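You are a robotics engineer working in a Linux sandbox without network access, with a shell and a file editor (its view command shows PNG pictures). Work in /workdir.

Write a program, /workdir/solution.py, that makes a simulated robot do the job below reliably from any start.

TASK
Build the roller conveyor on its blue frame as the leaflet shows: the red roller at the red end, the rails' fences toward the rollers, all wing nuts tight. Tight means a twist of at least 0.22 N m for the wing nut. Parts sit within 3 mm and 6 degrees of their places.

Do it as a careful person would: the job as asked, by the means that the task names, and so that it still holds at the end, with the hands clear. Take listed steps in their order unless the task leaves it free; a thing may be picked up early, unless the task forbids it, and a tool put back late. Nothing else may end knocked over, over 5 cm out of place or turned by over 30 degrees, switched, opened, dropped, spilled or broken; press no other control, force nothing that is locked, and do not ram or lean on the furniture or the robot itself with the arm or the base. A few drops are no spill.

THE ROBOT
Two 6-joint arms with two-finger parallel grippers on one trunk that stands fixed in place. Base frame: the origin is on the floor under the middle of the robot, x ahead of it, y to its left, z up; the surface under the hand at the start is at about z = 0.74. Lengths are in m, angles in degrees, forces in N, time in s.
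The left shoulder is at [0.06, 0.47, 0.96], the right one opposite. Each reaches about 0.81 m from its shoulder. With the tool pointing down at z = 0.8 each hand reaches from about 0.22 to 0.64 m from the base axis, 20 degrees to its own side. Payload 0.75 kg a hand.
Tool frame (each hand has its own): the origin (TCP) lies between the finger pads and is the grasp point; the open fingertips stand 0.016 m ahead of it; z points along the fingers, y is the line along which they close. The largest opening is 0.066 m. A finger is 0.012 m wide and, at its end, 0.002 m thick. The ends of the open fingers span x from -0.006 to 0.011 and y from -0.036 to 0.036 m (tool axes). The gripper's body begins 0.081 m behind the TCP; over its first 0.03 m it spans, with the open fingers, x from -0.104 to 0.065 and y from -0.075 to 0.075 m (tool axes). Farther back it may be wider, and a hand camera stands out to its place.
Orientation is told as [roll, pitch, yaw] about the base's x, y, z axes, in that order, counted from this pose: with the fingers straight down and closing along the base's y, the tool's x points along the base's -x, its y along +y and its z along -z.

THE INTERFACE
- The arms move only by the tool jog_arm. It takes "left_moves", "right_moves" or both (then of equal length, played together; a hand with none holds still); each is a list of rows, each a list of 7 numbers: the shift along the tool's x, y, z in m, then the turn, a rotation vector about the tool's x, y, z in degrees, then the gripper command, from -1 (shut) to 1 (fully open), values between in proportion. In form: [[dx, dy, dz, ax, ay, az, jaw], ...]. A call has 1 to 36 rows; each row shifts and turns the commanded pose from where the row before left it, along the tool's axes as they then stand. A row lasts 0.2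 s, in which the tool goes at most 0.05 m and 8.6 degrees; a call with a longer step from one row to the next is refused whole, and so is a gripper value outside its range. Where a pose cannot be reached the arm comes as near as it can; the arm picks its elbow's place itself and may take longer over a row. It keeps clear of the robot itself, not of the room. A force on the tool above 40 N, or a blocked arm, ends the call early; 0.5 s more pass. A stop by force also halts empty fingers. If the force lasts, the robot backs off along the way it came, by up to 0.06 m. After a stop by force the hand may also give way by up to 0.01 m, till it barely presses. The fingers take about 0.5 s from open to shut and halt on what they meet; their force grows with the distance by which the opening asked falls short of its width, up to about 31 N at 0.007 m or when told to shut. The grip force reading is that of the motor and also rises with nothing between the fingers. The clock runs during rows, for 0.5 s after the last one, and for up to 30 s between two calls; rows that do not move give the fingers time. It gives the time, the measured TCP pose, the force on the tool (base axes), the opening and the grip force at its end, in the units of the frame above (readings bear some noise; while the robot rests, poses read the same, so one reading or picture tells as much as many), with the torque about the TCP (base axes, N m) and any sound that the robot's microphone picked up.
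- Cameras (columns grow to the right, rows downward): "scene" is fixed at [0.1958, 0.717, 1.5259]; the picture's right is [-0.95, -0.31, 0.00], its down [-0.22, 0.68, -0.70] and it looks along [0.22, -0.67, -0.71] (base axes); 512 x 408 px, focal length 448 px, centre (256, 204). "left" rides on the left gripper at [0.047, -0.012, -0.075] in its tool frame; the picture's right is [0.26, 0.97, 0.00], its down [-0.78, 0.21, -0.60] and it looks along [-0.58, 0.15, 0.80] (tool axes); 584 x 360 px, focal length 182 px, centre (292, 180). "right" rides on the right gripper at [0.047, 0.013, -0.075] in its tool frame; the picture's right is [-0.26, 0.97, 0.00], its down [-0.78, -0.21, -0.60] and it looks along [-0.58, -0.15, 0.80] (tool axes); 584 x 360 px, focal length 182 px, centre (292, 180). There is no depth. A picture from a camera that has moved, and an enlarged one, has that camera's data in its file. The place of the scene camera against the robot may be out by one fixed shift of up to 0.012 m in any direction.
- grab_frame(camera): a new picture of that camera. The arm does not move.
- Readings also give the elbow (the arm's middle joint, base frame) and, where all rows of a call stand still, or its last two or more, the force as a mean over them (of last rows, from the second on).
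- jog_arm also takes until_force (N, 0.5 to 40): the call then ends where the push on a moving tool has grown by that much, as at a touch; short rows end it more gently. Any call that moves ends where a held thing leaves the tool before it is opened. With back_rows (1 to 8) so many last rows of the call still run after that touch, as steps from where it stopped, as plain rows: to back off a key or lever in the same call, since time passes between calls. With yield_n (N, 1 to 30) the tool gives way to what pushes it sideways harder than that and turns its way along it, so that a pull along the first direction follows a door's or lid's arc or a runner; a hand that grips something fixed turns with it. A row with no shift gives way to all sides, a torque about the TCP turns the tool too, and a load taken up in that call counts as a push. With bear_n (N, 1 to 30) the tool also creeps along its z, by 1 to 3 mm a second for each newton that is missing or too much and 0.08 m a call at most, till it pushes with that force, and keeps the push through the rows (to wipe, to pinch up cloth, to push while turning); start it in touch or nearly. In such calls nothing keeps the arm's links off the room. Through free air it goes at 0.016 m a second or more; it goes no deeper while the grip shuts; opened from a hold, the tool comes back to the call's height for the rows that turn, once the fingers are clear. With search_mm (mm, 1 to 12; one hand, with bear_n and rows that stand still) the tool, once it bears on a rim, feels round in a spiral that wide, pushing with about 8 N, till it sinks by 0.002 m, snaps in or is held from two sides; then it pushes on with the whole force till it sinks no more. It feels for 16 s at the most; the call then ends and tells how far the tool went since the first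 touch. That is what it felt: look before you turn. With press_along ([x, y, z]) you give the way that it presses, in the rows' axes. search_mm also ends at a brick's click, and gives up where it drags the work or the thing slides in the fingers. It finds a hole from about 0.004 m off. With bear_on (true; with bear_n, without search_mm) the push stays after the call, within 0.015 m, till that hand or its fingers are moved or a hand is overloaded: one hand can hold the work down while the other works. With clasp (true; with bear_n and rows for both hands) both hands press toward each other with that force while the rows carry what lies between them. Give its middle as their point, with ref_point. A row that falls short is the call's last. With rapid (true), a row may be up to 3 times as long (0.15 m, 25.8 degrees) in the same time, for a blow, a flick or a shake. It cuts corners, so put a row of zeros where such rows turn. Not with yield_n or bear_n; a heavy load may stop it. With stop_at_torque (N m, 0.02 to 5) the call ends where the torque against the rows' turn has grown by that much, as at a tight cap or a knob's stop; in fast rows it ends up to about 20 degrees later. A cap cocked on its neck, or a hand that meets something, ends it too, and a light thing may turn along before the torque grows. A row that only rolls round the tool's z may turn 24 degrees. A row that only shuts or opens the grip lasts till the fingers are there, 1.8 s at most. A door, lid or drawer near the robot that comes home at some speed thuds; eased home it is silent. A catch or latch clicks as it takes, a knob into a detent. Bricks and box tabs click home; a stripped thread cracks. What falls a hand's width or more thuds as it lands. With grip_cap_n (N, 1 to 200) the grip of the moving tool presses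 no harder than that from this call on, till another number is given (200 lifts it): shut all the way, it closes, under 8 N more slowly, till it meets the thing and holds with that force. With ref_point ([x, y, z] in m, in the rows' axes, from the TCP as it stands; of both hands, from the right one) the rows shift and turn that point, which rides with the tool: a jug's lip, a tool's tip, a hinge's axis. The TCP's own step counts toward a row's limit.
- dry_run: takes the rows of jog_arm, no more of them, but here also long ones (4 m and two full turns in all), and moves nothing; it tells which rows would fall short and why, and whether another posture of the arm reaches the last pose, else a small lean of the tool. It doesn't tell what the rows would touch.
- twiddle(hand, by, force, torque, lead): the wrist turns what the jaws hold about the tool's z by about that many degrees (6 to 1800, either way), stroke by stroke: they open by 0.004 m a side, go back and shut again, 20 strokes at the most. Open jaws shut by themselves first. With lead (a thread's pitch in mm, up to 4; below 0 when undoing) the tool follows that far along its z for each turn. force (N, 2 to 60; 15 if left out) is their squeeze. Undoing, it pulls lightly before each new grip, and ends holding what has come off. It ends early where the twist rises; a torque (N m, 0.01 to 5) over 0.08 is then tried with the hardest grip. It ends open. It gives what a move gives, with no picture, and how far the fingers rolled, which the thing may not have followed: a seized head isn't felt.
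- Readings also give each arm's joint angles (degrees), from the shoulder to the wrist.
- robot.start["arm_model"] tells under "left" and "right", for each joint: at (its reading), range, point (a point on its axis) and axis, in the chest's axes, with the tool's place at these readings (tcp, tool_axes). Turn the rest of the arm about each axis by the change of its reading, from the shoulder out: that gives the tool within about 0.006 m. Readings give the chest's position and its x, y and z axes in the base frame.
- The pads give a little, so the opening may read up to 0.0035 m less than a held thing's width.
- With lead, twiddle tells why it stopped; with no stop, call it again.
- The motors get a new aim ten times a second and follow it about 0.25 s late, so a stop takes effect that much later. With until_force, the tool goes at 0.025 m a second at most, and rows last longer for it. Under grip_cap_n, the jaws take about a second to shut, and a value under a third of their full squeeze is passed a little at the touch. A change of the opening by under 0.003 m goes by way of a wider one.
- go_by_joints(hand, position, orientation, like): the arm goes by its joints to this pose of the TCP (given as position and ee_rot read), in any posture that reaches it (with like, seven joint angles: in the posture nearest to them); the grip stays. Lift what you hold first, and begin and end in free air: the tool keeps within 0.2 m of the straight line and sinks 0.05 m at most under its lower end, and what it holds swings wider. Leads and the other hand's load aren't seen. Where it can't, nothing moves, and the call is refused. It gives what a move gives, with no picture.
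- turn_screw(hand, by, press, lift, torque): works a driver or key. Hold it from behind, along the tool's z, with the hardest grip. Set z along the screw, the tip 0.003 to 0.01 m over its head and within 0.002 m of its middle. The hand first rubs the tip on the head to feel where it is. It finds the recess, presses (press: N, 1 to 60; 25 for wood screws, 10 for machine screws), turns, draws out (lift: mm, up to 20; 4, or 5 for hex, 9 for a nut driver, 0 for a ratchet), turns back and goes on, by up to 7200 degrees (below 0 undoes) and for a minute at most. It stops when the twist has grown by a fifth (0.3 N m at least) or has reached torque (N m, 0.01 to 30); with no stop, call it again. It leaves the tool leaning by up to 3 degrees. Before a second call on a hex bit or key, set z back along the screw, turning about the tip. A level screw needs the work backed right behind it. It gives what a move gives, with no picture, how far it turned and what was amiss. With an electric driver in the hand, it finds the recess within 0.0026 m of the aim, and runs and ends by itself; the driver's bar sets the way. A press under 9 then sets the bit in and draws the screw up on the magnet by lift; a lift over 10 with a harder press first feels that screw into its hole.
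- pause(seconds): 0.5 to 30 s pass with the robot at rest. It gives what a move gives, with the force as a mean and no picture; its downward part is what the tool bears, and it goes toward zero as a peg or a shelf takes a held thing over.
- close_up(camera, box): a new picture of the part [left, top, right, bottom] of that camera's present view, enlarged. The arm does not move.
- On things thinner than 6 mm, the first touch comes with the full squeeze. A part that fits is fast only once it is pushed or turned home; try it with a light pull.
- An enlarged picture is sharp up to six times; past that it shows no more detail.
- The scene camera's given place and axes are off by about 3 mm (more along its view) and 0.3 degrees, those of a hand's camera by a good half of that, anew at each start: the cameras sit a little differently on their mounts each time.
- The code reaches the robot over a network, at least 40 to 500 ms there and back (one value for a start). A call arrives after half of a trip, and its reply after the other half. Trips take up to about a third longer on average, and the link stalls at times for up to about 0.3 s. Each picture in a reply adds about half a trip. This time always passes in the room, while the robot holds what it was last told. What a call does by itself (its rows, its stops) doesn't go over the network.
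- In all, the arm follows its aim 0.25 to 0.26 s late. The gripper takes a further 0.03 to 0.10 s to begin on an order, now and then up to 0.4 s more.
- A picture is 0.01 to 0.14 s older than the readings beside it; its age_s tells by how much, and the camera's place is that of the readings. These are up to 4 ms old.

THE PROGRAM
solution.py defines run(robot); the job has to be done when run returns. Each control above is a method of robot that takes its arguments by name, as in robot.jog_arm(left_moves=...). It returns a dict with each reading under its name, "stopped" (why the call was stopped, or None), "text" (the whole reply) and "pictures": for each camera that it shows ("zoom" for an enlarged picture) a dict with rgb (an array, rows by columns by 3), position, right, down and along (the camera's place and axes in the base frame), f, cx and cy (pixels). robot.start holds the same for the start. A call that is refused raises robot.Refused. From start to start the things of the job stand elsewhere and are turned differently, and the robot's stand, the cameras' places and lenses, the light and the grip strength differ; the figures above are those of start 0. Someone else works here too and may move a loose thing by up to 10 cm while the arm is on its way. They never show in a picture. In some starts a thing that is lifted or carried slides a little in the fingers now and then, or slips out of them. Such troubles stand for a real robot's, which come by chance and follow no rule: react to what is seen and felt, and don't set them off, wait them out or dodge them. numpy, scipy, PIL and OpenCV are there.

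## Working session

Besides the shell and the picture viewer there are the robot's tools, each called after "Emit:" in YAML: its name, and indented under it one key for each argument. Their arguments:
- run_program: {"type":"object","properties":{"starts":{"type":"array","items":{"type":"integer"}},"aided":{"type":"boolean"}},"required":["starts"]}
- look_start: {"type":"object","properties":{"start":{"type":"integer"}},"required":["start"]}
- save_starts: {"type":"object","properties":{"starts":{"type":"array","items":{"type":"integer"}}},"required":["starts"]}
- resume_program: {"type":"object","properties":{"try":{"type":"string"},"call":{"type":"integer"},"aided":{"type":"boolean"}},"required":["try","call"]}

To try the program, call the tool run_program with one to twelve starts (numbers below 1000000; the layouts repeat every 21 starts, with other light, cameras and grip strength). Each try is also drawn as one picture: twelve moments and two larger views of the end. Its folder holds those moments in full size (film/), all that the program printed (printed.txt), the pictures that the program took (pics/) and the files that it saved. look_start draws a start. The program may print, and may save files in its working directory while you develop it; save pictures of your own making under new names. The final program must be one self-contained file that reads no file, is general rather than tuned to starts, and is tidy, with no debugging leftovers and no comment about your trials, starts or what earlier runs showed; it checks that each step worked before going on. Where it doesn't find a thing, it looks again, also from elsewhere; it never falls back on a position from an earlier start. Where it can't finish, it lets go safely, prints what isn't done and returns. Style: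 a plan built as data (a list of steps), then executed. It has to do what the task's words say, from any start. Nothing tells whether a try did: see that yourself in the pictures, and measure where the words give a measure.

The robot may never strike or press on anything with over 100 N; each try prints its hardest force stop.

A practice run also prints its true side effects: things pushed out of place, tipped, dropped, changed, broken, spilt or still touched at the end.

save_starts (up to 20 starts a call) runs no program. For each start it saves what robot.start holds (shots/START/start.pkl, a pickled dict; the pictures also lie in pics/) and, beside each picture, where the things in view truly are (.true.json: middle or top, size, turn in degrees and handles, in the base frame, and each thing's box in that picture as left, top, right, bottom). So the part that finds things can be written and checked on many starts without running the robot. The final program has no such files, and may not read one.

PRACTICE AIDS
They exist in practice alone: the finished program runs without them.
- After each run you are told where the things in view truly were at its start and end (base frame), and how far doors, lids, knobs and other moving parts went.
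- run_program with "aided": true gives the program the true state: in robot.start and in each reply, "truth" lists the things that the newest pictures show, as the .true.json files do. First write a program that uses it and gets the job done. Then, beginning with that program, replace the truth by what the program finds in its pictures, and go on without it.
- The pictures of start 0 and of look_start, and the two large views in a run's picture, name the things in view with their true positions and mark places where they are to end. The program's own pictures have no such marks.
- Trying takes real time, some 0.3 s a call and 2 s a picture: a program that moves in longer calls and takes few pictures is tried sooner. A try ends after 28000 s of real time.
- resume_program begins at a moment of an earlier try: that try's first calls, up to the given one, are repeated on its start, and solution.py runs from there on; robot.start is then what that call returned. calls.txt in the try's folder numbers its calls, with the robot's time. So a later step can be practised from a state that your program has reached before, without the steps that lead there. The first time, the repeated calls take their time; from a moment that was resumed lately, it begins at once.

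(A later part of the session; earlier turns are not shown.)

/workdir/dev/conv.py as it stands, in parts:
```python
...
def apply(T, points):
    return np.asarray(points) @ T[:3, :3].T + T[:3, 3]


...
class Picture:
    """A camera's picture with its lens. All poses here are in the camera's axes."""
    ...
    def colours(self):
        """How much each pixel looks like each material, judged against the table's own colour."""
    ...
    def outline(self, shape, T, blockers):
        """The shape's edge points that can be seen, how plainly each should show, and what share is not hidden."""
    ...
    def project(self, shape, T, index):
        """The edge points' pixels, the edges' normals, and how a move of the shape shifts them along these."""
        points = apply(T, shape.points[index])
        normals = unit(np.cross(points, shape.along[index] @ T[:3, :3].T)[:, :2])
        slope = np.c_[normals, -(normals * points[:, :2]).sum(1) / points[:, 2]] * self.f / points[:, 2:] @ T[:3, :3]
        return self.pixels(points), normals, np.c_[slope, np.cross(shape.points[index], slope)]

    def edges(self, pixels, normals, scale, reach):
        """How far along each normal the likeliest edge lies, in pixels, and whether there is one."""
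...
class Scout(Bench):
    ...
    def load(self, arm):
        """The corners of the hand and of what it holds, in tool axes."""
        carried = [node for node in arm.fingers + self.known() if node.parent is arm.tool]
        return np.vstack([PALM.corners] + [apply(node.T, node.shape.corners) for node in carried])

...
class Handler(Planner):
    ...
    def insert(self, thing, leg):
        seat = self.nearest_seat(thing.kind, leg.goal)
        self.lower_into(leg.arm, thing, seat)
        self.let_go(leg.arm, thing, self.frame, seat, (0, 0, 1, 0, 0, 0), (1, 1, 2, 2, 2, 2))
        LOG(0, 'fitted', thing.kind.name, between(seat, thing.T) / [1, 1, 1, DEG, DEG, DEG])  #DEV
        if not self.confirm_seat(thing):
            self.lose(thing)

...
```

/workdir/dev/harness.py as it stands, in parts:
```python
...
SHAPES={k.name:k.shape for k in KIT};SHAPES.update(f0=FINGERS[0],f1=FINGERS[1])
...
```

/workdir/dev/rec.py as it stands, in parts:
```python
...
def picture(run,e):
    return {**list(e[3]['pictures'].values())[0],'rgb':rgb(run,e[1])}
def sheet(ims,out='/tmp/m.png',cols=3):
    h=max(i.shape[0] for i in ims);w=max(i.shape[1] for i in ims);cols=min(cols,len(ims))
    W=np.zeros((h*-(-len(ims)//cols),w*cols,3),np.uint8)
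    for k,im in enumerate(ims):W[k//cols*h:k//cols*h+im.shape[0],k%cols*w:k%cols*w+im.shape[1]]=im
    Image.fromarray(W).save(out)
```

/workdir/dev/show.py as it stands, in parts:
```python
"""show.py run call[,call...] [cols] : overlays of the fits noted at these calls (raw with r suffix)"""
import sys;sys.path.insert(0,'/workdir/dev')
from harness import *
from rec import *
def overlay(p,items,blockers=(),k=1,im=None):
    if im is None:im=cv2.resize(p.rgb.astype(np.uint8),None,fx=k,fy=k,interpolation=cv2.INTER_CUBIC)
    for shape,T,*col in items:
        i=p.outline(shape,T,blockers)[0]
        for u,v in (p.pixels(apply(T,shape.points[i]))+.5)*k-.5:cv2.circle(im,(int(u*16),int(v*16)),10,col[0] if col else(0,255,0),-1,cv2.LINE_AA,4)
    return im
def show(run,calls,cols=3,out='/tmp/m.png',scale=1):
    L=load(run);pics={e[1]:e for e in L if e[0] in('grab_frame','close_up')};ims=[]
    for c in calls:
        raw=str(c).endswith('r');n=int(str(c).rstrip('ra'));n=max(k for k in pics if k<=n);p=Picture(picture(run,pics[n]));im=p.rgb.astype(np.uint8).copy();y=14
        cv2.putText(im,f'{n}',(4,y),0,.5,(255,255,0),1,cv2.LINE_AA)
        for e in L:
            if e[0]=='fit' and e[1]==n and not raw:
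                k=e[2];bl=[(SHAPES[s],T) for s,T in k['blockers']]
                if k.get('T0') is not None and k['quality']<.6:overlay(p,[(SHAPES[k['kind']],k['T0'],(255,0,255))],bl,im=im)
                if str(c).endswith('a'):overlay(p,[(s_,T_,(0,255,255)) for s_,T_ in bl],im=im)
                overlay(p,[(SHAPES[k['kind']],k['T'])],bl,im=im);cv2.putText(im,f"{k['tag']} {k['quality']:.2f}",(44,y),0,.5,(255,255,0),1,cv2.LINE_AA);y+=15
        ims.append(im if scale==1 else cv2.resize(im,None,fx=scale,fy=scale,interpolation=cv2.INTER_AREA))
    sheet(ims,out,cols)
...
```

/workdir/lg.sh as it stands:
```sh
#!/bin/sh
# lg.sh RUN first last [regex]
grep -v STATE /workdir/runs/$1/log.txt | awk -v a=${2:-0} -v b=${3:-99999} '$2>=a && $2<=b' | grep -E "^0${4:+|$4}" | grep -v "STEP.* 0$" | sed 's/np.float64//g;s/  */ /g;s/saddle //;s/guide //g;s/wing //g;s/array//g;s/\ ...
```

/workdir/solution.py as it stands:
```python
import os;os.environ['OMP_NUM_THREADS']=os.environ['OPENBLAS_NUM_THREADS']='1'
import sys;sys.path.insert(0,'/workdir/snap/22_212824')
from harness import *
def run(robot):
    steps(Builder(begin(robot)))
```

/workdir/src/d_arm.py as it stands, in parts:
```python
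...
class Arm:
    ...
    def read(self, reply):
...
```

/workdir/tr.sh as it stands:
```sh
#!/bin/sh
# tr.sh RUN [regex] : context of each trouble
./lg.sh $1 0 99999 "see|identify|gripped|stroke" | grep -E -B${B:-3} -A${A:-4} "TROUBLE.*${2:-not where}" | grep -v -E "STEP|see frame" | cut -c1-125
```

```bash
cd /workdir && export OMP_NUM_THREADS=1 OPENBLAS_NUM_THREADS=1 && cat > dev/endw.py <<'E'
import sys;sys.path.insert(0,'/workdir/dev')
from show import *
import collections
R=collections.defaultdict(list)
for run in sys.argv[1:]:
    L=load(run);pics={e[1]:e for e in L if e[0] in('grab_frame','close_up')}
    for e in L:
        if e[0]=='fit' and ('rail' in e[2]['kind'] or 'roller' in e[2]['kind']) and e[2]['quality']>.5:
            n=e[1];k=e[2];p=Picture(picture(run,pics[n]));sh=SHAPES[k['kind']];T=k['T'];bl=[(SHAPES[s],T) for s,T in k['blockers']]
            i,pl,share=p.outline(sh,T,bl);px,nr,J=p.project(sh,T,i);off,f=p.edges(px,nr,1,2);tol=0.7+0.1*p.f/apply(T,sh.points[i])[:,2]
            ok=f&(abs(off)<tol);w=pl*(abs(sh.along[i,0])<.8)
            R[(k['kind'],'id' if 'identify' in k['tag'] else 'held' if k.get('held') else 'free')].append((k['quality'],(w@ok)/(w.sum()+1e-9),w.sum(),run[4:],n))
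for key,v in sorted(R.items()):
    a=np.array([x[:3] for x in v]);sm=(a[:,1]*a[:,2]+4*a[:,0])/(a[:,2]+4)
    print(key,len(v),'q',np.percentile(a[:,0],[2,10,50]),'end',np.percentile(sm,[2,10,50]),'n',np.percentile(a[:,2],[2,10,50,90]))
    print('    ',[(round(float(v[j][0]),2),round(float(sm[j]),2),round(float(v[j][2])),v[j][3][5:],v[j][4]) for j in np.argsort(sm)[:6]])
E
python3 dev/endw.py $(cd runs; ls -d 022_*)
```

```text
('guide rail', 'free') 142 q [0.6  0.79 0.9 ] end [0.28 0.41 0.76] n [ 9.51 14.03 20.78 21.12]
     [(0.52, 0.25, 21, '3', 962), (0.61, 0.26, 21, '3', 1040), (0.78, 0.27, 21, '13', 121), (0.83, 0.29, 21, '13', 117), (0.85, 0.31, 12, '3', 1134), (0.74, 0.31, 21, '3', 889)]
('guide rail', 'held') 256 q [0.61 0.78 0.94] end [0.25 0.57 0.92] n [ 0.    0.    1.98 11.14]
     [(0.54, 0.18, 8, '13', 872), (0.65, 0.18, 10, '13', 862), (0.61, 0.19, 10, '13', 858), (0.74, 0.24, 13, '13', 893), (0.77, 0.25, 10, '13', 128), (0.76, 0.25, 8, '13', 839)]
('guide rail', 'id') 34 q [0.53 0.57 0.91] end [0.18 0.23 0.82] n [ 9.95 18.34 34.47 38.7 ]
     [(0.53, 0.17, 20, '13', 920), (0.66, 0.18, 31, '13', 37), (0.6, 0.2, 18, '3', 136), (0.55, 0.22, 18, '3', 137), (0.52, 0.24, 19, '13', 911), (0.63, 0.29, 35, '13', 929)]
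('red roller', 'free') 173 q [0.62 0.78 0.9 ] end [0.37 0.62 0.85] n [15.23 16.82 27.47 41.82]
     [(0.61, 0.28, 18, '10', 703), (0.81, 0.29, 21, '13', 602), (0.81, 0.31, 22, '15', 643), (0.83, 0.34, 16, '15', 646), (0.78, 0.41, 41, '13', 600), (0.79, 0.44, 32, '10', 609)]
('red roller', 'held') 227 q [0.7  0.8  0.89] end [0.61 0.75 0.92] n [14.64 15.29 19.79 24.09]
     [(0.53, 0.23, 21, '3', 798), (0.56, 0.29, 21, '3', 794), (0.71, 0.32, 22, '3', 811), (0.76, 0.4, 20, '12', 697), (0.71, 0.59, 18, '3', 769), (0.7, 0.63, 18, '3', 772)]
('red roller', 'id') 16 q [0.55 0.65 0.81] end [0.22 0.45 0.68] n [42.47 44.03 50.31 61.08]
     [(0.54, 0.2, 47, '10', 14), (0.58, 0.29, 59, '13', 14), (0.74, 0.61, 52, '15', 665), (0.8, 0.63, 46, '13', 103), (0.73, 0.64, 44, '13', 97), (0.74, 0.66, 61, '3', 104)]
('steel roller', 'id') 39 q [0.54 0.68 0.86] end [0.17 0.62 0.75] n [36.65 41.27 50.33 61.63]
     [(0.55, 0.13, 50, '11', 47), (0.56, 0.18, 62, '15', 121), (0.5, 0.24, 41, '4', 85), (0.8, 0.6, 39, '12', 126), (0.67, 0.63, 50, '15', 110), (0.77, 0.64, 46, '10', 99)]
```

```bash
cd /workdir && export OMP_NUM_THREADS=1 OPENBLAS_NUM_THREADS=1 && sed -i 's/np.argsort(sm)\[:6\]/[j for j in np.argsort(sm) if v[j][3][5:] not in ("3","13") or "roller" in key[0]][:8]/' dev/endw.py && python3 dev/endw.py $(cd runs; ls -d 022_* 021_*) | grep -A1 rail; python3 - <<'E'
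import sys;sys.path.insert(0,'/workdir/dev')
from show import *
ims=[]
for r,c in (('10',703),('13',602),('15',643),('3',798),('3',811),('12',697)):
    show('022_start'+r,[c],out='/tmp/a.png',scale=.75);ims.append(np.array(Image.open('/tmp/a.png')))
sheet(ims)
E
```

```text
('guide rail', 'free') 224 q [0.61 0.74 0.9 ] end [0.28 0.57 0.76] n [ 9.91 15.21 20.77 21.15]
     [(0.73, 0.16, 21, '7', 169), (0.84, 0.28, 21, '7', 185), (0.66, 0.42, 20, '7', 173), (0.91, 0.51, 12, '15', 156), (0.91, 0.54, 16, '10', 786), (0.89, 0.56, 19, '1', 1001), (0.82, 0.57, 21, '2', 712), (0.63, 0.57, 16, '14', 1028)]
('guide rail', 'held') 357 q [0.64 0.79 0.94] end [0.25 0.6  0.91] n [ 0.    0.    1.99 11.14]
     [(0.85, 0.32, 8, '1', 993), (0.82, 0.39, 4, '19', 863), (0.91, 0.41, 6, '10', 146), (0.82, 0.46, 8, '16', 736), (0.86, 0.47, 12, '14', 171), (0.76, 0.49, 12, '1', 865), (0.77, 0.51, 17, '1', 935), (0.82, 0.51, 10, '16', 791)]
('guide rail', 'id') 56 q [0.53 0.59 0.91] end [0.17 0.26 0.82] n [10.48 19.3  34.45 39.77]
     [(0.53, 0.16, 20, '7', 132), (0.78, 0.28, 15, '7', 166), (0.64, 0.61, 40, '16', 35), (0.91, 0.73, 41, '8', 35), (0.94, 0.74, 39, '18', 36), (0.95, 0.75, 36, '8', 36), (0.64, 0.77, 33, '6', 116), (0.61, 0.77, 33, '7', 113)]
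```

View /tmp/m.png

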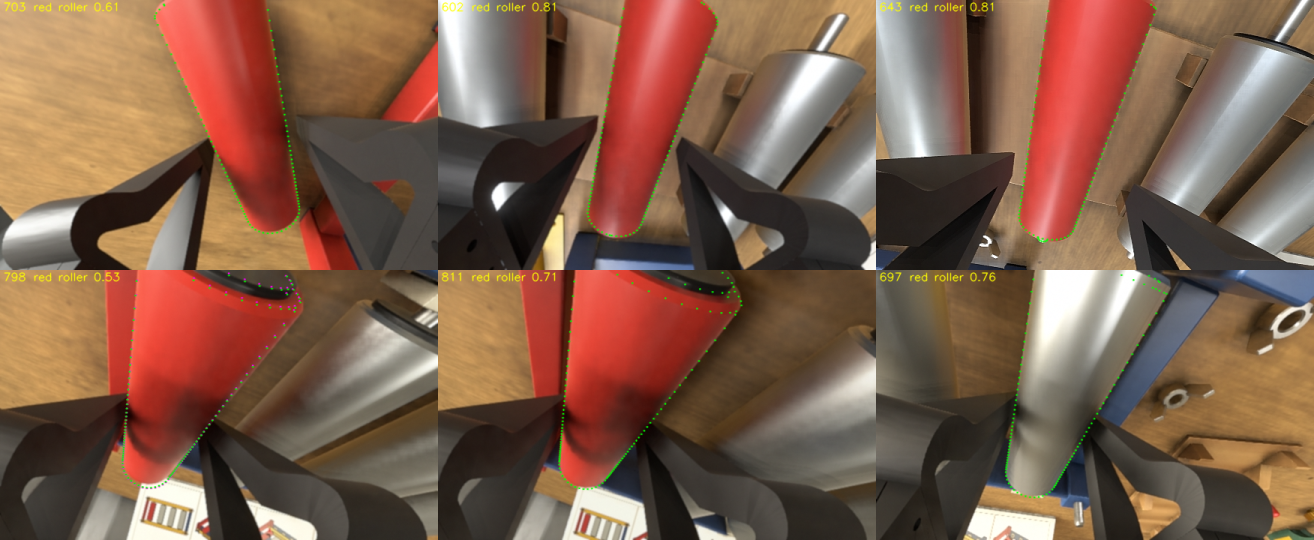

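```bash
cd /workdir && export OMP_NUM_THREADS=1 OPENBLAS_NUM_THREADS=1 && ./lg.sh 022_start3 0 150 "identify guide" | cut -c1-120; python3 - <<'E'
import sys;sys.path.insert(0,'/workdir/dev')
from show import *
ims=[]
for r,c in (('022_start13',35),('022_start3',135),('021_start7',165)):
    L=load(r);pics={e[1]:e for e in L if e[0]=='grab_frame'};n=max(k for k in pics if k<=c);p=Picture(picture(r,pics[n]));C=p.colours()
    ims+=[np.uint8(p.rgb),np.uint8(255*np.dstack([C['yellow'],np.maximum(C['yellow'],.4*C['wood']),C['grey']]))]
sheet(ims,cols=2)
E
```

```text
35 53s identify rail [294 63 0] up [0 0 1] [0.6 0.6 0.6] sh 1.00 other 0 6
36 53s identify rail [360 0 0] up [0 0 1] [0.8 0.87 0.89] sh 0.85 other 0 6
37 53s identify rail [297 -111 0] up [0 0 1] [0.3 0.31 0.31] sh 1.00 other 0 6
38 53s identify rail [354 -174 0] up [0 0 1] [0.18 0.19 0.22] sh 0.75 other 0 6
101 159s identify rail [291 75 0] up [0 0 1] [0.57 0.61 0.61] sh 1.00 other 0 6
102 159s identify rail [294 -99 0] up [0 0 1] [0.3 0.3 0.3] sh 0.97 other 0 6
103 159s identify rail [294 249 0] up [0 0 1] [0.3 0.31 0.31] sh 1.00 other 0 6
136 242s identify rail [292.25 150.6 -3.78] up [0.06 -0.02 1 ] [0.6 0.6 0.6] sh 0.88 other 0.52 12
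137 242s identify rail [312 225 0] up [0 0 1] [0.55 0.55 0.55] sh 0.76 other 0.39 12
```

View /tmp/m.png

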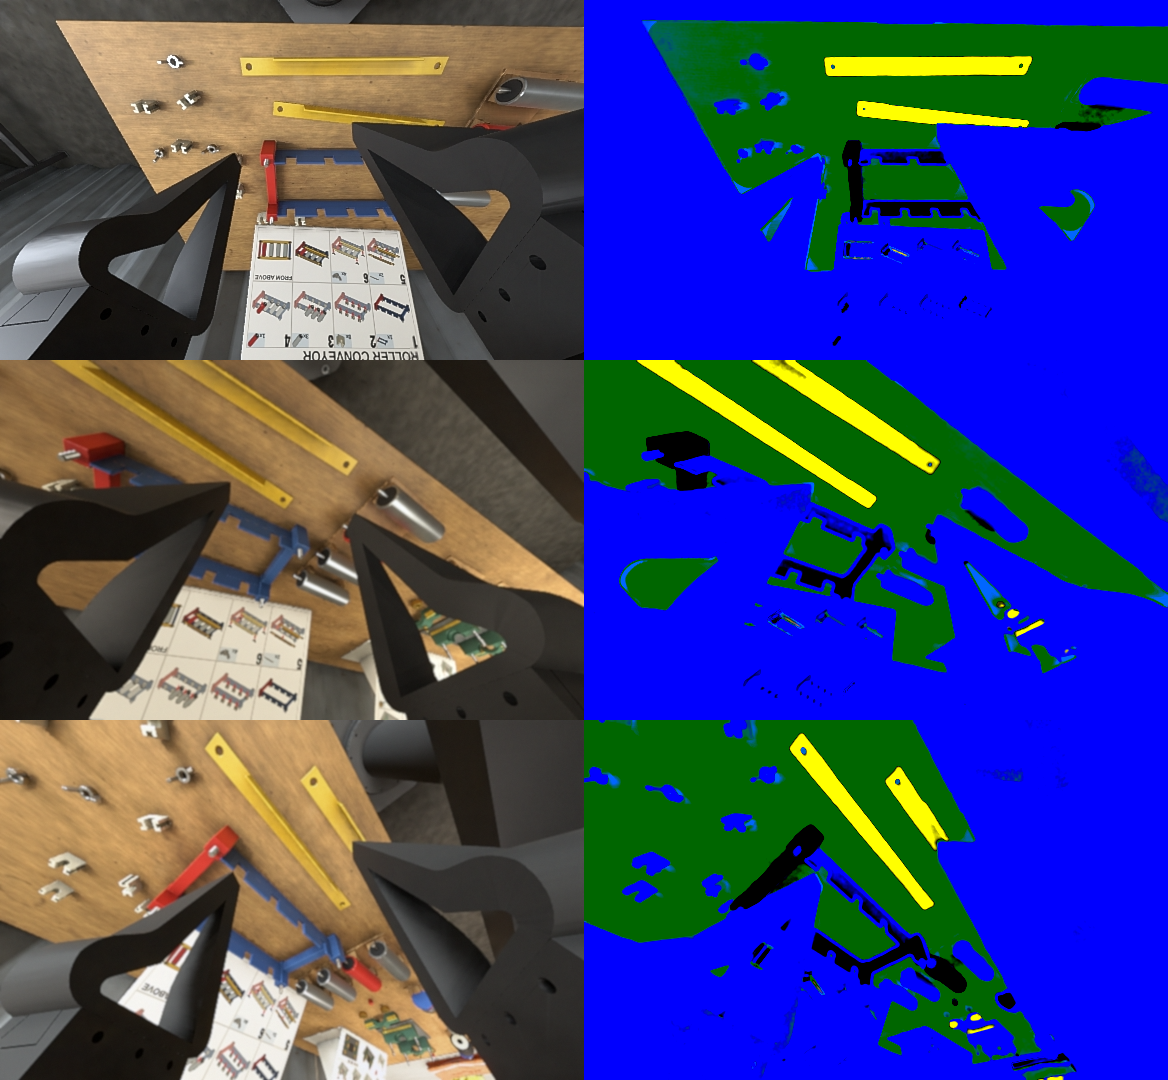

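```bash
cd /workdir && ./lg.sh 022_start1 838 905 "see|down" | cut -c1-100; ./lg.sh 022_start1 905 1030 | cut -c1-100
```

```text
838 1249s see rail q 0.81 sh 0.38 chi 0 [0 0 -0] [0 -0 -0.1]
839 1249s see frame q 0.59 sh 0.17 chi 0 [-0.2 -0.1 0.1] [0 0 0.1]
847 1260s down [-1.43 0.02 -16.66] [-0.05 -0.07 0.12] [4.6, -5.5, 2.0]
848 1261s down [-1.88 -0.49 -13.18] [0.04 -0.06 0.23] [4.9, -3.2, 4.9]
849 1263s down [-1.88 -1.09 -10.52] [0.23 0.14 0.25] [8.8, -9.1, 7.1]
850 1265s down [-1.98 -0.94 -10.46] [0.43 0.25 0.26] [-6.4, 7.6, 10.1]
851 1265s see rail q 0.79 sh 0.36 chi 0 [0 -0 -0] [0 0.6 0.2]
851 1265s BLOCKED [-1.99 -0.93 -10.47]
853 1267s see rail q 0.80 sh 0.38 chi 1 [-0 0 0.1] [0.1 1.3 -0 ]
854 1267s see frame q 0.63 sh 0.17 chi 0 [0.2 0.3 0.1] [0 0 0]
857 1270s see rail q 0.79 sh 0.38 chi 0 [0.1 0 0.1] [-0 0.1 -0.1]
858 1270s see frame q 0.56 sh 0.17 chi 0 [0 -0.2 -0 ] [0 -0 0]
861 1275s down [-1.41 -0.43 -17.14] [0.23 0.14 0.02] [2.3, -2.7, 1.3]
862 1276s down [-1.85 -0.57 -15.78] [0.36 0.24 0.53] [-1.3, 2.2, 5.0]
863 1278s down [-2.04 -1.43 -10.38] [0.35 0.14 0.64] [8.5, -8.4, 7.0]
864 1280s down [-2.97 -1.43 -10.47] [0.23 -0.17 0.82] [0.0, 2.2, 9.1]
865 1280s see rail q 0.76 sh 0.37 chi 1 [0 0 0] [0 1 0]
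865 1280s BLOCKED [-2.97 -1.41 -10.51]
867 1282s see rail q 0.82 sh 0.39 chi 1 [0 0.1 0.1] [0.1 1.3 -0.2]
868 1282s see frame q 0.60 sh 0.17 chi 0 [0.1 0.1 0.1] [0 0 -0]
874 1288s see rail q 0.81 sh 0.39 chi 3 [0.2 -0.1 0.5] [-0.1 1.6 0.1]
875 1288s see frame q 0.58 sh 0.17 chi 1 [-0.5 -0.3 0.2] [0 -0 -0]
884 1300s down [-1.15 1.06 -19.65] [0.37 -0.11 -0.37] [0.2, 0.1, 0.8]
885 1300s see rail q 0.82 sh 0.39 chi 1 [0.1 -0.1 0.2] [-0.2 0.4 0.1]
885 1300s BLOCKED [-1.2 1.04 -19.79]
886 1301s TROUBLE the rail does not go in
886 1301s STEP 15 put a rail over its studs 1
888 1306s see rail q 0.81 sh 0.39 chi 0 [-0.2 -0.1 0 ] [-0.1 0.1 -0 ]
893 1313s see rail q 0.73 sh 0.71 chi 1 [-2 0.1 0.1] [-0 0 0]
896 1319s see frame q 0.63 sh 0.86 chi 1 [-0.5 -0.4 -0.1] [-0.2 -0.1 -0.2]
896 1319s pick rail [271 70 0] left cost 0.35 lean 0 w 3 to [466 65 60]
898 1324s see rail q 0.63 sh 0.67 chi 0 [-0.6 -0.2 0.3] [-0.1 0 -0 ]
900 1327s see rail q 0.88 sh 0.64 chi 1 [-0.1 -0.3 -0.1] [-0 -0 -0]
904 1332s see rail q 0.81 sh 0.37 chi 0 [-0 0.2 0.3] [0.1 0.2 0.1]
919 1350s BLOCKED [-0.35 0.47 -14.69]
935 1367s BLOCKED [-2.75 -0.36 -10.34]
951 1384s BLOCKED [-2.01 1.78 -19.36]
967 1399s BLOCKED [0.45 -0.19 -13.74]
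996 1432s fitted rail [0.16 0.28 2.2 0.1 -0.39 -0 ]
996 1432s pick rail [638 276 0] left cost 1.23 lean 10 w 3 to [316 66 60]
1026 1478s fitted rail [-0.1 -0.2 0.69 -0.27 0.17 0.08]
1026 1478s draw 0 strain [0.01] [0] []
1026 1478s pick nut [371 274 -0] left cost 0.67 lean 0 w 16 to [469 213 63]
```

```bash
cd /workdir && export OMP_NUM_THREADS=1 OPENBLAS_NUM_THREADS=1 && python3 - <<'E'
import re,glob,numpy as np
np.set_printoptions(precision=1,suppress=True)
F=[];G=[]
for f in glob.glob('runs/02[12]_*/log.txt'):
    ls=open(f).read().split('\n')
    for a,b in zip(ls,ls[1:]):
        if ' down ' in b and 'inch' in a:
            v=[float(x) for x in re.findall(r'-?\d+\.?\d*',a.split('inch')[1])]
            (F if v[8]<-5.5 else G if v[8]>-1 else []).append(v[11])
print(len(F),np.percentile(F,[0,1,10,50,90,99,100]));print(len(G),np.percentile(G,[0,1,10,50,90,99,100]))
E
B=12 A=0 ./tr.sh 021_start14 slipped
```

```text
904 [-4.7 -2.7 -0.5  1.9  3.4  6.9  9.9]
427 [-1.7 -0.1  2.5  6.8 11.7 16.7 20.2]
1364 2140s tight 10 63.58
1364 2140s pick nut [537 -300 0] right cost 0.02 lean 0 w 16 to [534 -300 0]
1366 2148s see nut q 0.84 sh 1.00 chi 1 [-0.7 -1.1 0.3] [-0 -0 0.6]
1368 2150s see nut q 0.87 sh 1.00 chi 0 [0.2 -0.1 0.1] [0 0 -0]
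1372 2155s gripped 16.00 32.80
1374 2157s see nut q 0.85 sh 0.95 chi 1 [0.3 0.2 0.4] [0.6 0.1 -1 ]
1376 2162s see nut q 0.92 sh 0.95 chi 0 [0 -0 0] [-0.2 -0.6 0.2]
1381 2170s see nut q 0.83 sh 1.00 chi 0 [-0 -0.2 0.2] [0 0 -0.2]
1381 2170s pick nut [536 -300 0] right cost 0.01 lean 0 w 16 to [534 -300 0]
1383 2174s see nut q 0.80 sh 1.00 chi 0 [0.1 0.1 0.3] [0 -0 0.5]
1386 2178s see nut q 0.85 sh 1.00 chi 1 [0.1 -0 0.3] [0 -0 -0.1]
1388 2181s gripped 15.30 33.10
1389 2182s TROUBLE the nut has slipped out
```

```bash
cd /workdir && ls && wc -l src/*.py && cat build.sh snap.sh && cat src/a_*.py src/b_*.py
```

```text
build.sh
dev
lg.sh
mont.py
pics
runs
shots
snap
snap.sh
solution.py
src
start0
stats.py
tr.sh
  221 src/a_geometry.py
   77 src/b_parts.py
   75 src/c_belief.py
  207 src/d_arm.py
  169 src/e_vision.py
  242 src/f_bench.py
  142 src/g_moves.py
  151 src/h_plan.py
  223 src/i_hands.py
  166 src/j_job.py
 1673 total
#!/bin/sh
cd /workdir/src && cat [a-z]_*.py > /workdir/dev/conv.py && grep -v '#DEV' /workdir/dev/conv.py > /workdir/dev/final.py
#!/bin/sh
# snap.sh [wrapper] : freezes the dev code in a new folder and makes solution.py use it
cd /workdir && ./build.sh && d=/workdir/snap/$(date +%d_%H%M%S) && mkdir -p $d && cp dev/conv.py dev/harness.py dev/rec.py $d && sed "s#/workdir/dev#$d#" ${1:-dev/whole.py} > solution.py && echo $d
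"""Builds the roller conveyor on its blue frame with two arms and their hand cameras.

Lengths are in mm and angles in radians. Places are in the base frame, with z = 0 on the table.
"""
from collections import namedtuple
from itertools import product

import cv2
import numpy as np
from scipy.spatial import ConvexHull
from scipy.spatial.transform import Rotation

DEG = np.pi / 180
TABLE_Z = 740.0
UP = np.array([0.0, 0.0, 1.0])


class Trouble(Exception):
    """Something did not work out; the step that met it may be tried again."""


# ---------------------------------------------------------------- poses

def pose(x=0.0, y=0.0, z=0.0, turn=(0, 0, 0)):
    """A 4 x 4 pose from a shift and a rotation vector."""
    T = np.eye(4)
    T[:3, :3] = cv2.Rodrigues(np.array(turn, float))[0]
    T[:3, 3] = x, y, z
    return T


def rx(angle):
    return pose(turn=(angle, 0, 0))


def ry(angle):
    return pose(turn=(0, angle, 0))


def rz(angle):
    return pose(turn=(0, 0, angle))


def inv(T):
    back = np.eye(4)
    back[:3, :3] = T[:3, :3].T
    back[:3, 3] = -T[:3, 3] @ T[:3, :3]
    return back


def apply(T, points):
    return np.asarray(points) @ T[:3, :3].T + T[:3, 3]


def moved(T, by):
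    """T shifted by by[:3] and turned by by[3:], both in its own axes."""
    return T @ pose(*by[:3], turn=by[3:])


def between(A, B):
    """The six numbers that move A to B."""
    T = inv(A) @ B
    return np.r_[T[:3, 3], Rotation.from_matrix(T[:3, :3]).as_rotvec()]


def raised(T, height):
    return pose(z=height) @ T


def norm(v):
    return np.linalg.norm(v, axis=-1)


def unit(v):
    return v / (norm(v)[..., None] + 1e-12)


def swing(a, b):
    """The shortest turn that takes direction a to direction b."""
    axis = np.cross(a, b)
    return pose(turn=unit(axis) * np.arctan2(norm(axis), np.dot(a, b)))


def adjoint(T):
    """Maps a small motion in the axes of T to the same motion about the world's origin."""
    A = np.zeros((6, 6))
    A[:3, :3] = A[3:, 3:] = T[:3, :3]
    A[:3, 3:] = np.cross(T[:3, 3], T[:3, :3].T).T
    return A


def ramp(value, zero, one):
    return np.clip((value - zero) / (one - zero), 0, 1)


# ---------------------------------------------------------------- shapes

class Shape:
    """A union of convex solids, with sample points along its edges and along rims that are drawn on it."""

    def __init__(self, solids, spacing, rims=(), exact_above=-np.inf, rounding=0.1):
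        self.solids, self.rounding = [np.array(solid, float) for solid in solids], rounding
        self.corners = np.vstack(self.solids)
        self.middle = (self.corners.min(0) + self.corners.max(0)) / 2
        self.radius = norm(self.corners - self.middle).max()
        self.planes, rows = [], []
        for solid in self.solids:
            hull = ConvexHull(solid)
            self.planes.append(np.hsplit(np.unique(hull.equations.round(6), axis=0), [3]))
            for (i, k), j in np.ndenumerate(hull.neighbors):
                n1, n2 = hull.equations[[i, j], :3]
                if j > i and n1 @ n2 < 0.9995:
                    a, b = solid[np.delete(hull.simplices[i], k)]
                    count = max(1, round(norm(b - a) / spacing))
                    rows += [(a + (b - a) * (m + 0.5) / count, unit(b - a), n1, n2) for m in range(count)]
        for rim in map(np.array, rims):
            face = unit(np.cross(rim[1] - rim[0], rim[2] - rim[1]))
            rows += [((a + b) / 2, unit(b - a), face, face) for a, b in zip(rim, np.roll(rim, 1, 0))]
        rows = np.array([row for row in rows if row[0][2] > exact_above])
        for face in (2, 3):
            rows = rows[self.distance(rows[:, 0] + 0.2 * rows[:, face]) > 0.05]
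        self.points, self.along, self.face1, self.face2 = rows.transpose(1, 0, 2)
        self.outposts = self.points[np.unique((self.points / 4).round(), axis=0, return_index=True)[1]]
        bend = (self.face1 * self.face2).sum(1)
        self.sharp = (bend < 0.6) | (bend > 0.9999)

    def distance(self, points):
        """A lower bound of each point's distance from the shape; below zero inside it."""
        return np.min([(normals @ points.T + offsets).max(0) for normals, offsets in self.planes], 0)

    def hides(self, points, eye, grown):
        """Which points lie behind the shape, made thicker by `grown`, as seen from the eye."""
        rays, hidden = (eye - points).T, np.zeros(len(points), bool)
        for normals, offsets in self.planes:
            height = normals @ eye + offsets[:, 0] - grown
            nearness = normals / height[:, None] @ rays
            hidden |= nearness[height > 0].min(0, initial=np.inf) > nearness[height < 0].max(0, initial=1)
        return hidden


BOTH = (-1, 1)
NOTCH_X, NOTCH_YS = 69.9, (-105, -35, 35, 105)
STUD_X, STUD_Y, STUD_TOP = 76.0, 148.0, 77.5
FRAME_TOP, RAIL_THICKNESS = 60.0, 3.0
FRAME_HALF_X, FRAME_HALF_Y = 88.0, 160.0


def box(xs, ys, zs):
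    return list(product(xs, ys, zs))


def about(middle, half):
    return middle - half, middle + half


def ring(radius, z, count=24, x=0, y=0):
    return [(x + radius * np.cos(a), y + radius * np.sin(a), z) for a in np.arange(count) * 2 * np.pi / count]


def frame_shape():
    """x runs across the conveyor and y along it, with the red end at -y."""
    solids = [box(about(0, STUD_X), about(end * 147.9, 9.9), (7.7, 27.5)) for end in BOTH]
    for side, end in product(BOTH, BOTH):
        x, y = side * 75.8, end * 147.9
        solids.append(box(about(x, 11.65), about(y, 11.35), (2, FRAME_TOP - 0.15)))
        stud = (16, side * STUD_X, end * STUD_Y)
        solids.append(ring(4, 58, *stud) + ring(4, STUD_TOP - 1, *stud) + ring(3.2, STUD_TOP, *stud))
    cuts = [-137] + [y for notch in NOTCH_YS for y in about(notch, 9.4)] + [137]
    for x in about(0, NOTCH_X):
        solids.append(box(about(x, 2.5), about(0, 137), (12.5, 36)))
        for a, b in zip(cuts[::2], cuts[1::2]):
            solids.append(box(about(x, 2.5), (a, b), (35, 58)) + box(about(x, 1.8), (a + 0.7, b - 0.7), [FRAME_TOP]))
    return Shape(solids, 3)


def bush_shape():
    """x runs along the side plate that it sits on, y along the axle."""
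    solids = []
    for ys, half, z0 in (((-7, -3.15), 12.85, 0), ((3.15, 7), 12.85, 0), ((-3.5, 3.5), 8.9, 4)):
        solids.append(box(about(0, half), ys, (z0, 13.25)))
        prong = ((4.45, z0), (half, z0), (half, 27.3), (5.55, 27.3), (4.45, 25.4))
        solids += [[(side * x, y, z) for x, z in prong for y in ys] for side in BOTH]
    for side, start in product(BOTH, (0, 30, 60)):
        arc = [(4.45 * np.sin(a * DEG), 17.7 - 4.45 * np.cos(a * DEG)) for a in (start, start + 30)]
        solids.append([(side * x, y, z) for x, z in arc + [(5.5, 12.3)] for y in about(0, 7)])
    return Shape(solids, 1.5)


def roller_shape():
    """The axle runs along x."""
    return Shape([[(z, x, y) for x, y, z in ring(radius, -half, count) + ring(radius, half, count)]
                  for radius, half, count in ((20, 57.9, 40), (16.4, 59.6, 32), (4, 77.4, 16))], 3)


def rail_shape():
    """x runs along the rail, and the fence stands at +y."""
    solids = [box(about(0, 160), about(0, 11.85), (0, RAIL_THICKNESS)), box(about(0, 107.4), (9.25, 11.85), (0, 29.8))]
    return Shape(solids, 3, [ring(4.7, RAIL_THICKNESS, x=x) for x in about(0, STUD_Y)])


def nut_shape():
    """The wings stand out along x."""
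    wing = ((6.4, 1.9), (10.3, 1.9), (19.2, 13.4), (18, 20), (12.7, 20), (6.4, 10.2))
    solids = [[(side * x, y, z) for x, z in wing for y in about(0, 1.55)] for side in BOTH]
    return Shape(solids + [ring(8.1, 0) + ring(8, 10.6)], 1.5, [ring(5, 10.6)], rounding=0.2)


def finger_shape(side):
    """One finger in tool axes, with the gripper shut."""
    def slab(outline):
        return [(x, side * (0.07 + 0.1 * (16.6 - z) + out), z) for x, z, thick in outline for out in (0, thick)]
    waist = [(19.7, -40, 21.1), (-21.7, -40, 21.1)]
    knuckle = [(x, z, 19) for x, z, _ in ring(7.9, 0, 16, 23, -53.4)]
    return Shape([slab(waist + [(8.63, 16.6, 1.1), (-1.74, 16.6, 1.1)]),
                  slab(waist + knuckle + [(-27.3, -56, 21.1), (-27.3, -68, 21.1)])], 2, exact_above=-36)


FINGERS = [finger_shape(side) for side in BOTH]
FINGERTIP = np.array([3.45, 0, 16.6])
PALM = Shape([box((-104, 65), about(0, 75), (-130, -81)), box((35, 65), about(0, 32), (-90, -61))], 15)



# ---------------------------------------------------------------- the kit

# T: the tool's pose in the part's axes; width: of the part between the shut fingers; span: what the open fingers
# must clear; cost: how much less sure this grip is; fitting: whether the part can be put into the conveyor with it;
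# spin: by how many degrees the part may turn about its own z as the fingers shut.
Grip = namedtuple("Grip", "T width span cost fitting spin")

# colour: what to search the pictures for; rests: how it can lie, the usual way first;
# twins: the turns that leave it looking the same; entry: how far it sinks after it first meets the frame.
Kind = namedtuple("Kind", "name shape colour rests twins grips entry")

# A part's place in the conveyor, in the frame's axes.
Seat = namedtuple("Seat", "kind T")

BUSH_Z, ROLLER_Z, NUT_Z = 32.0, 49.4, FRAME_TOP + RAIL_THICKNESS
TILTS = list(range(-50, 51, 5))
ALL_ROUND = TILTS + [side * tilt for side in BOTH for tilt in (65, 80, 90, 105, 125, 135, 155)] + [180]


def grips(point, depth, yaws, width, tilts=TILTS, fitting=-1, cost=0.0, span=0.0, spin=0.0):
    """Grips with the fingertips that deep past a point, tilted about the line along which the fingers close."""
    return [Grip(pose(*point) @ rz(yaw * DEG) @ ry(np.pi + tilt * DEG) @ pose(*(depth * UP - FINGERTIP)),
                 width, max(width, span), cost, abs(tilt) <= fitting, spin) for yaw in yaws for tilt in tilts]


def lying(shape, turn):
    return raised(turn, -apply(turn, shape.corners)[:, 2].min())


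def kinds():
    half_turns, far = [pose(), rz(np.pi)], [tilt for tilt in TILTS if abs(tilt) >= 30]
    frame, bush, roller, rail, nut = frame_shape(), bush_shape(), roller_shape(), rail_shape(), nut_shape()
    yield Kind("frame", frame, "blue", [pose()], [pose()], grips((-NOTCH_X, 0, 41.5), 0, (-90, 90), 5), 0)
    yield Kind("saddle bush", bush, "grey",
               [lying(bush, turn) for turn in (pose(), rx(np.pi / 2), ry(np.pi / 2), rx(np.pi))], half_turns,
               grips((0, 0, 12.5), 3.5, [0], 14.1, ALL_ROUND, fitting=35)
               + grips((0, 0, 14), 2.5, [90], 25.8, ALL_ROUND, cost=0.2)
               + grips((0, 0, 19), 1, (-25, 0, 25), 14.1, far, cost=1.5, span=24, spin=12)
               + grips((0, 0, 19), 1, (70, 90, 110), 25.8, far, cost=1.5, span=30, spin=10), FRAME_TOP - BUSH_Z)
    for name, colour in (("steel roller", "grey"), ("red roller", "red")):
        yield Kind(name, roller, colour, [pose(z=35), pose(z=20)],
                   [turn @ rx(spin * DEG) for turn in half_turns for spin in range(-15, 16, 5)],
                   grips((0, 0, 0), 8, [0], 40, fitting=30), FRAME_TOP + 4 - ROLLER_Z)
    yield Kind("guide rail", rail, "yellow", [pose(), lying(rail, rx(-np.pi / 2))], [pose()],
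               grips((0, 10.5, 12), 0, (0, 180), 3, fitting=35), STUD_TOP - FRAME_TOP)
    on_side = [rx(np.pi / 2) @ rz(side * 15 * DEG) for side in BOTH] + [rx(124 * DEG)]
    yield Kind("wing nut", nut, "grey", [lying(nut, turn) for turn in [pose()] + on_side], half_turns,
               [Grip(rz(-14 * DEG) @ pose(z=3 + FINGERTIP[2]) @ ry(np.pi), 16, 16, 0, True, 5)]
               + grips((0, 0, 6.5), 2.5, (-14, 14), 16, cost=0.1, spin=5)
               + grips((0, 0, 13.4), 5, [90], 38, cost=0.6, spin=3)
               + grips((0, 0, 6.5), 2.5, (-38, 38), 16, far, cost=1.5, span=27, spin=15)
               + grips((0, 0, 11), 0, (75, 90, 105), 37, ALL_ROUND, cost=2, span=39, spin=8), 3.5)


FRAME, BUSH, STEEL_ROLLER, RED_ROLLER, RAIL, NUT = kinds()
FRAME_WITH_RAILS = FRAME._replace(grips=grips((10.5 - STUD_X, 0, FRAME_TOP + 12), 0, (-90, 90), 3))
NUT_GRIP = NUT.grips[0]

BUSH_SEATS = [Seat(BUSH, pose(side * NOTCH_X, y, BUSH_Z) @ rz(np.pi / 2)) for y in NOTCH_YS for side in BOTH]
STEEL_SEATS = [Seat(STEEL_ROLLER, pose(0, y, ROLLER_Z)) for y in NOTCH_YS[1:]]
RED_SEAT = Seat(RED_ROLLER, pose(0, NOTCH_YS[0], ROLLER_Z))
RAIL_SEATS = [Seat(RAIL, pose(-side * STUD_X, 0, FRAME_TOP) @ rz(-side * np.pi / 2)) for side in BOTH]
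RED_END_NUTS, BLUE_END_NUTS = ([Seat(NUT, pose(-side * STUD_X, end * STUD_Y, NUT_Z)) for side in BOTH] for end in BOTH)
SEATS = BUSH_SEATS + STEEL_SEATS + [RED_SEAT] + RAIL_SEATS + BLUE_END_NUTS + RED_END_NUTS
KIT = [FRAME] + [RAIL] * 2 + [RED_ROLLER] + [STEEL_ROLLER] * 3 + [BUSH] * 8 + [NUT] * 4


def seated(kind, T, seat):
    """Whether a part at T sits in that place. A nut may be anywhere on its stud, and a roller turned about its axle."""
    T = inv(seat) @ T
    if kind is NUT:
        return norm(T[:2, 3]) < 8 and abs(T[2, 3]) < STUD_TOP - NUT_Z and T[2, 2] > 0.99
    upright = T[2, 2] > np.cos(6 * DEG) or kind.shape is RED_ROLLER.shape
    in_line = max((T @ twin)[0, 0] for twin in kind.twins) > np.cos(6 * DEG)
    return norm(T[:3, 3] - 0.7 * UP) < 3 and upright and in_line
```

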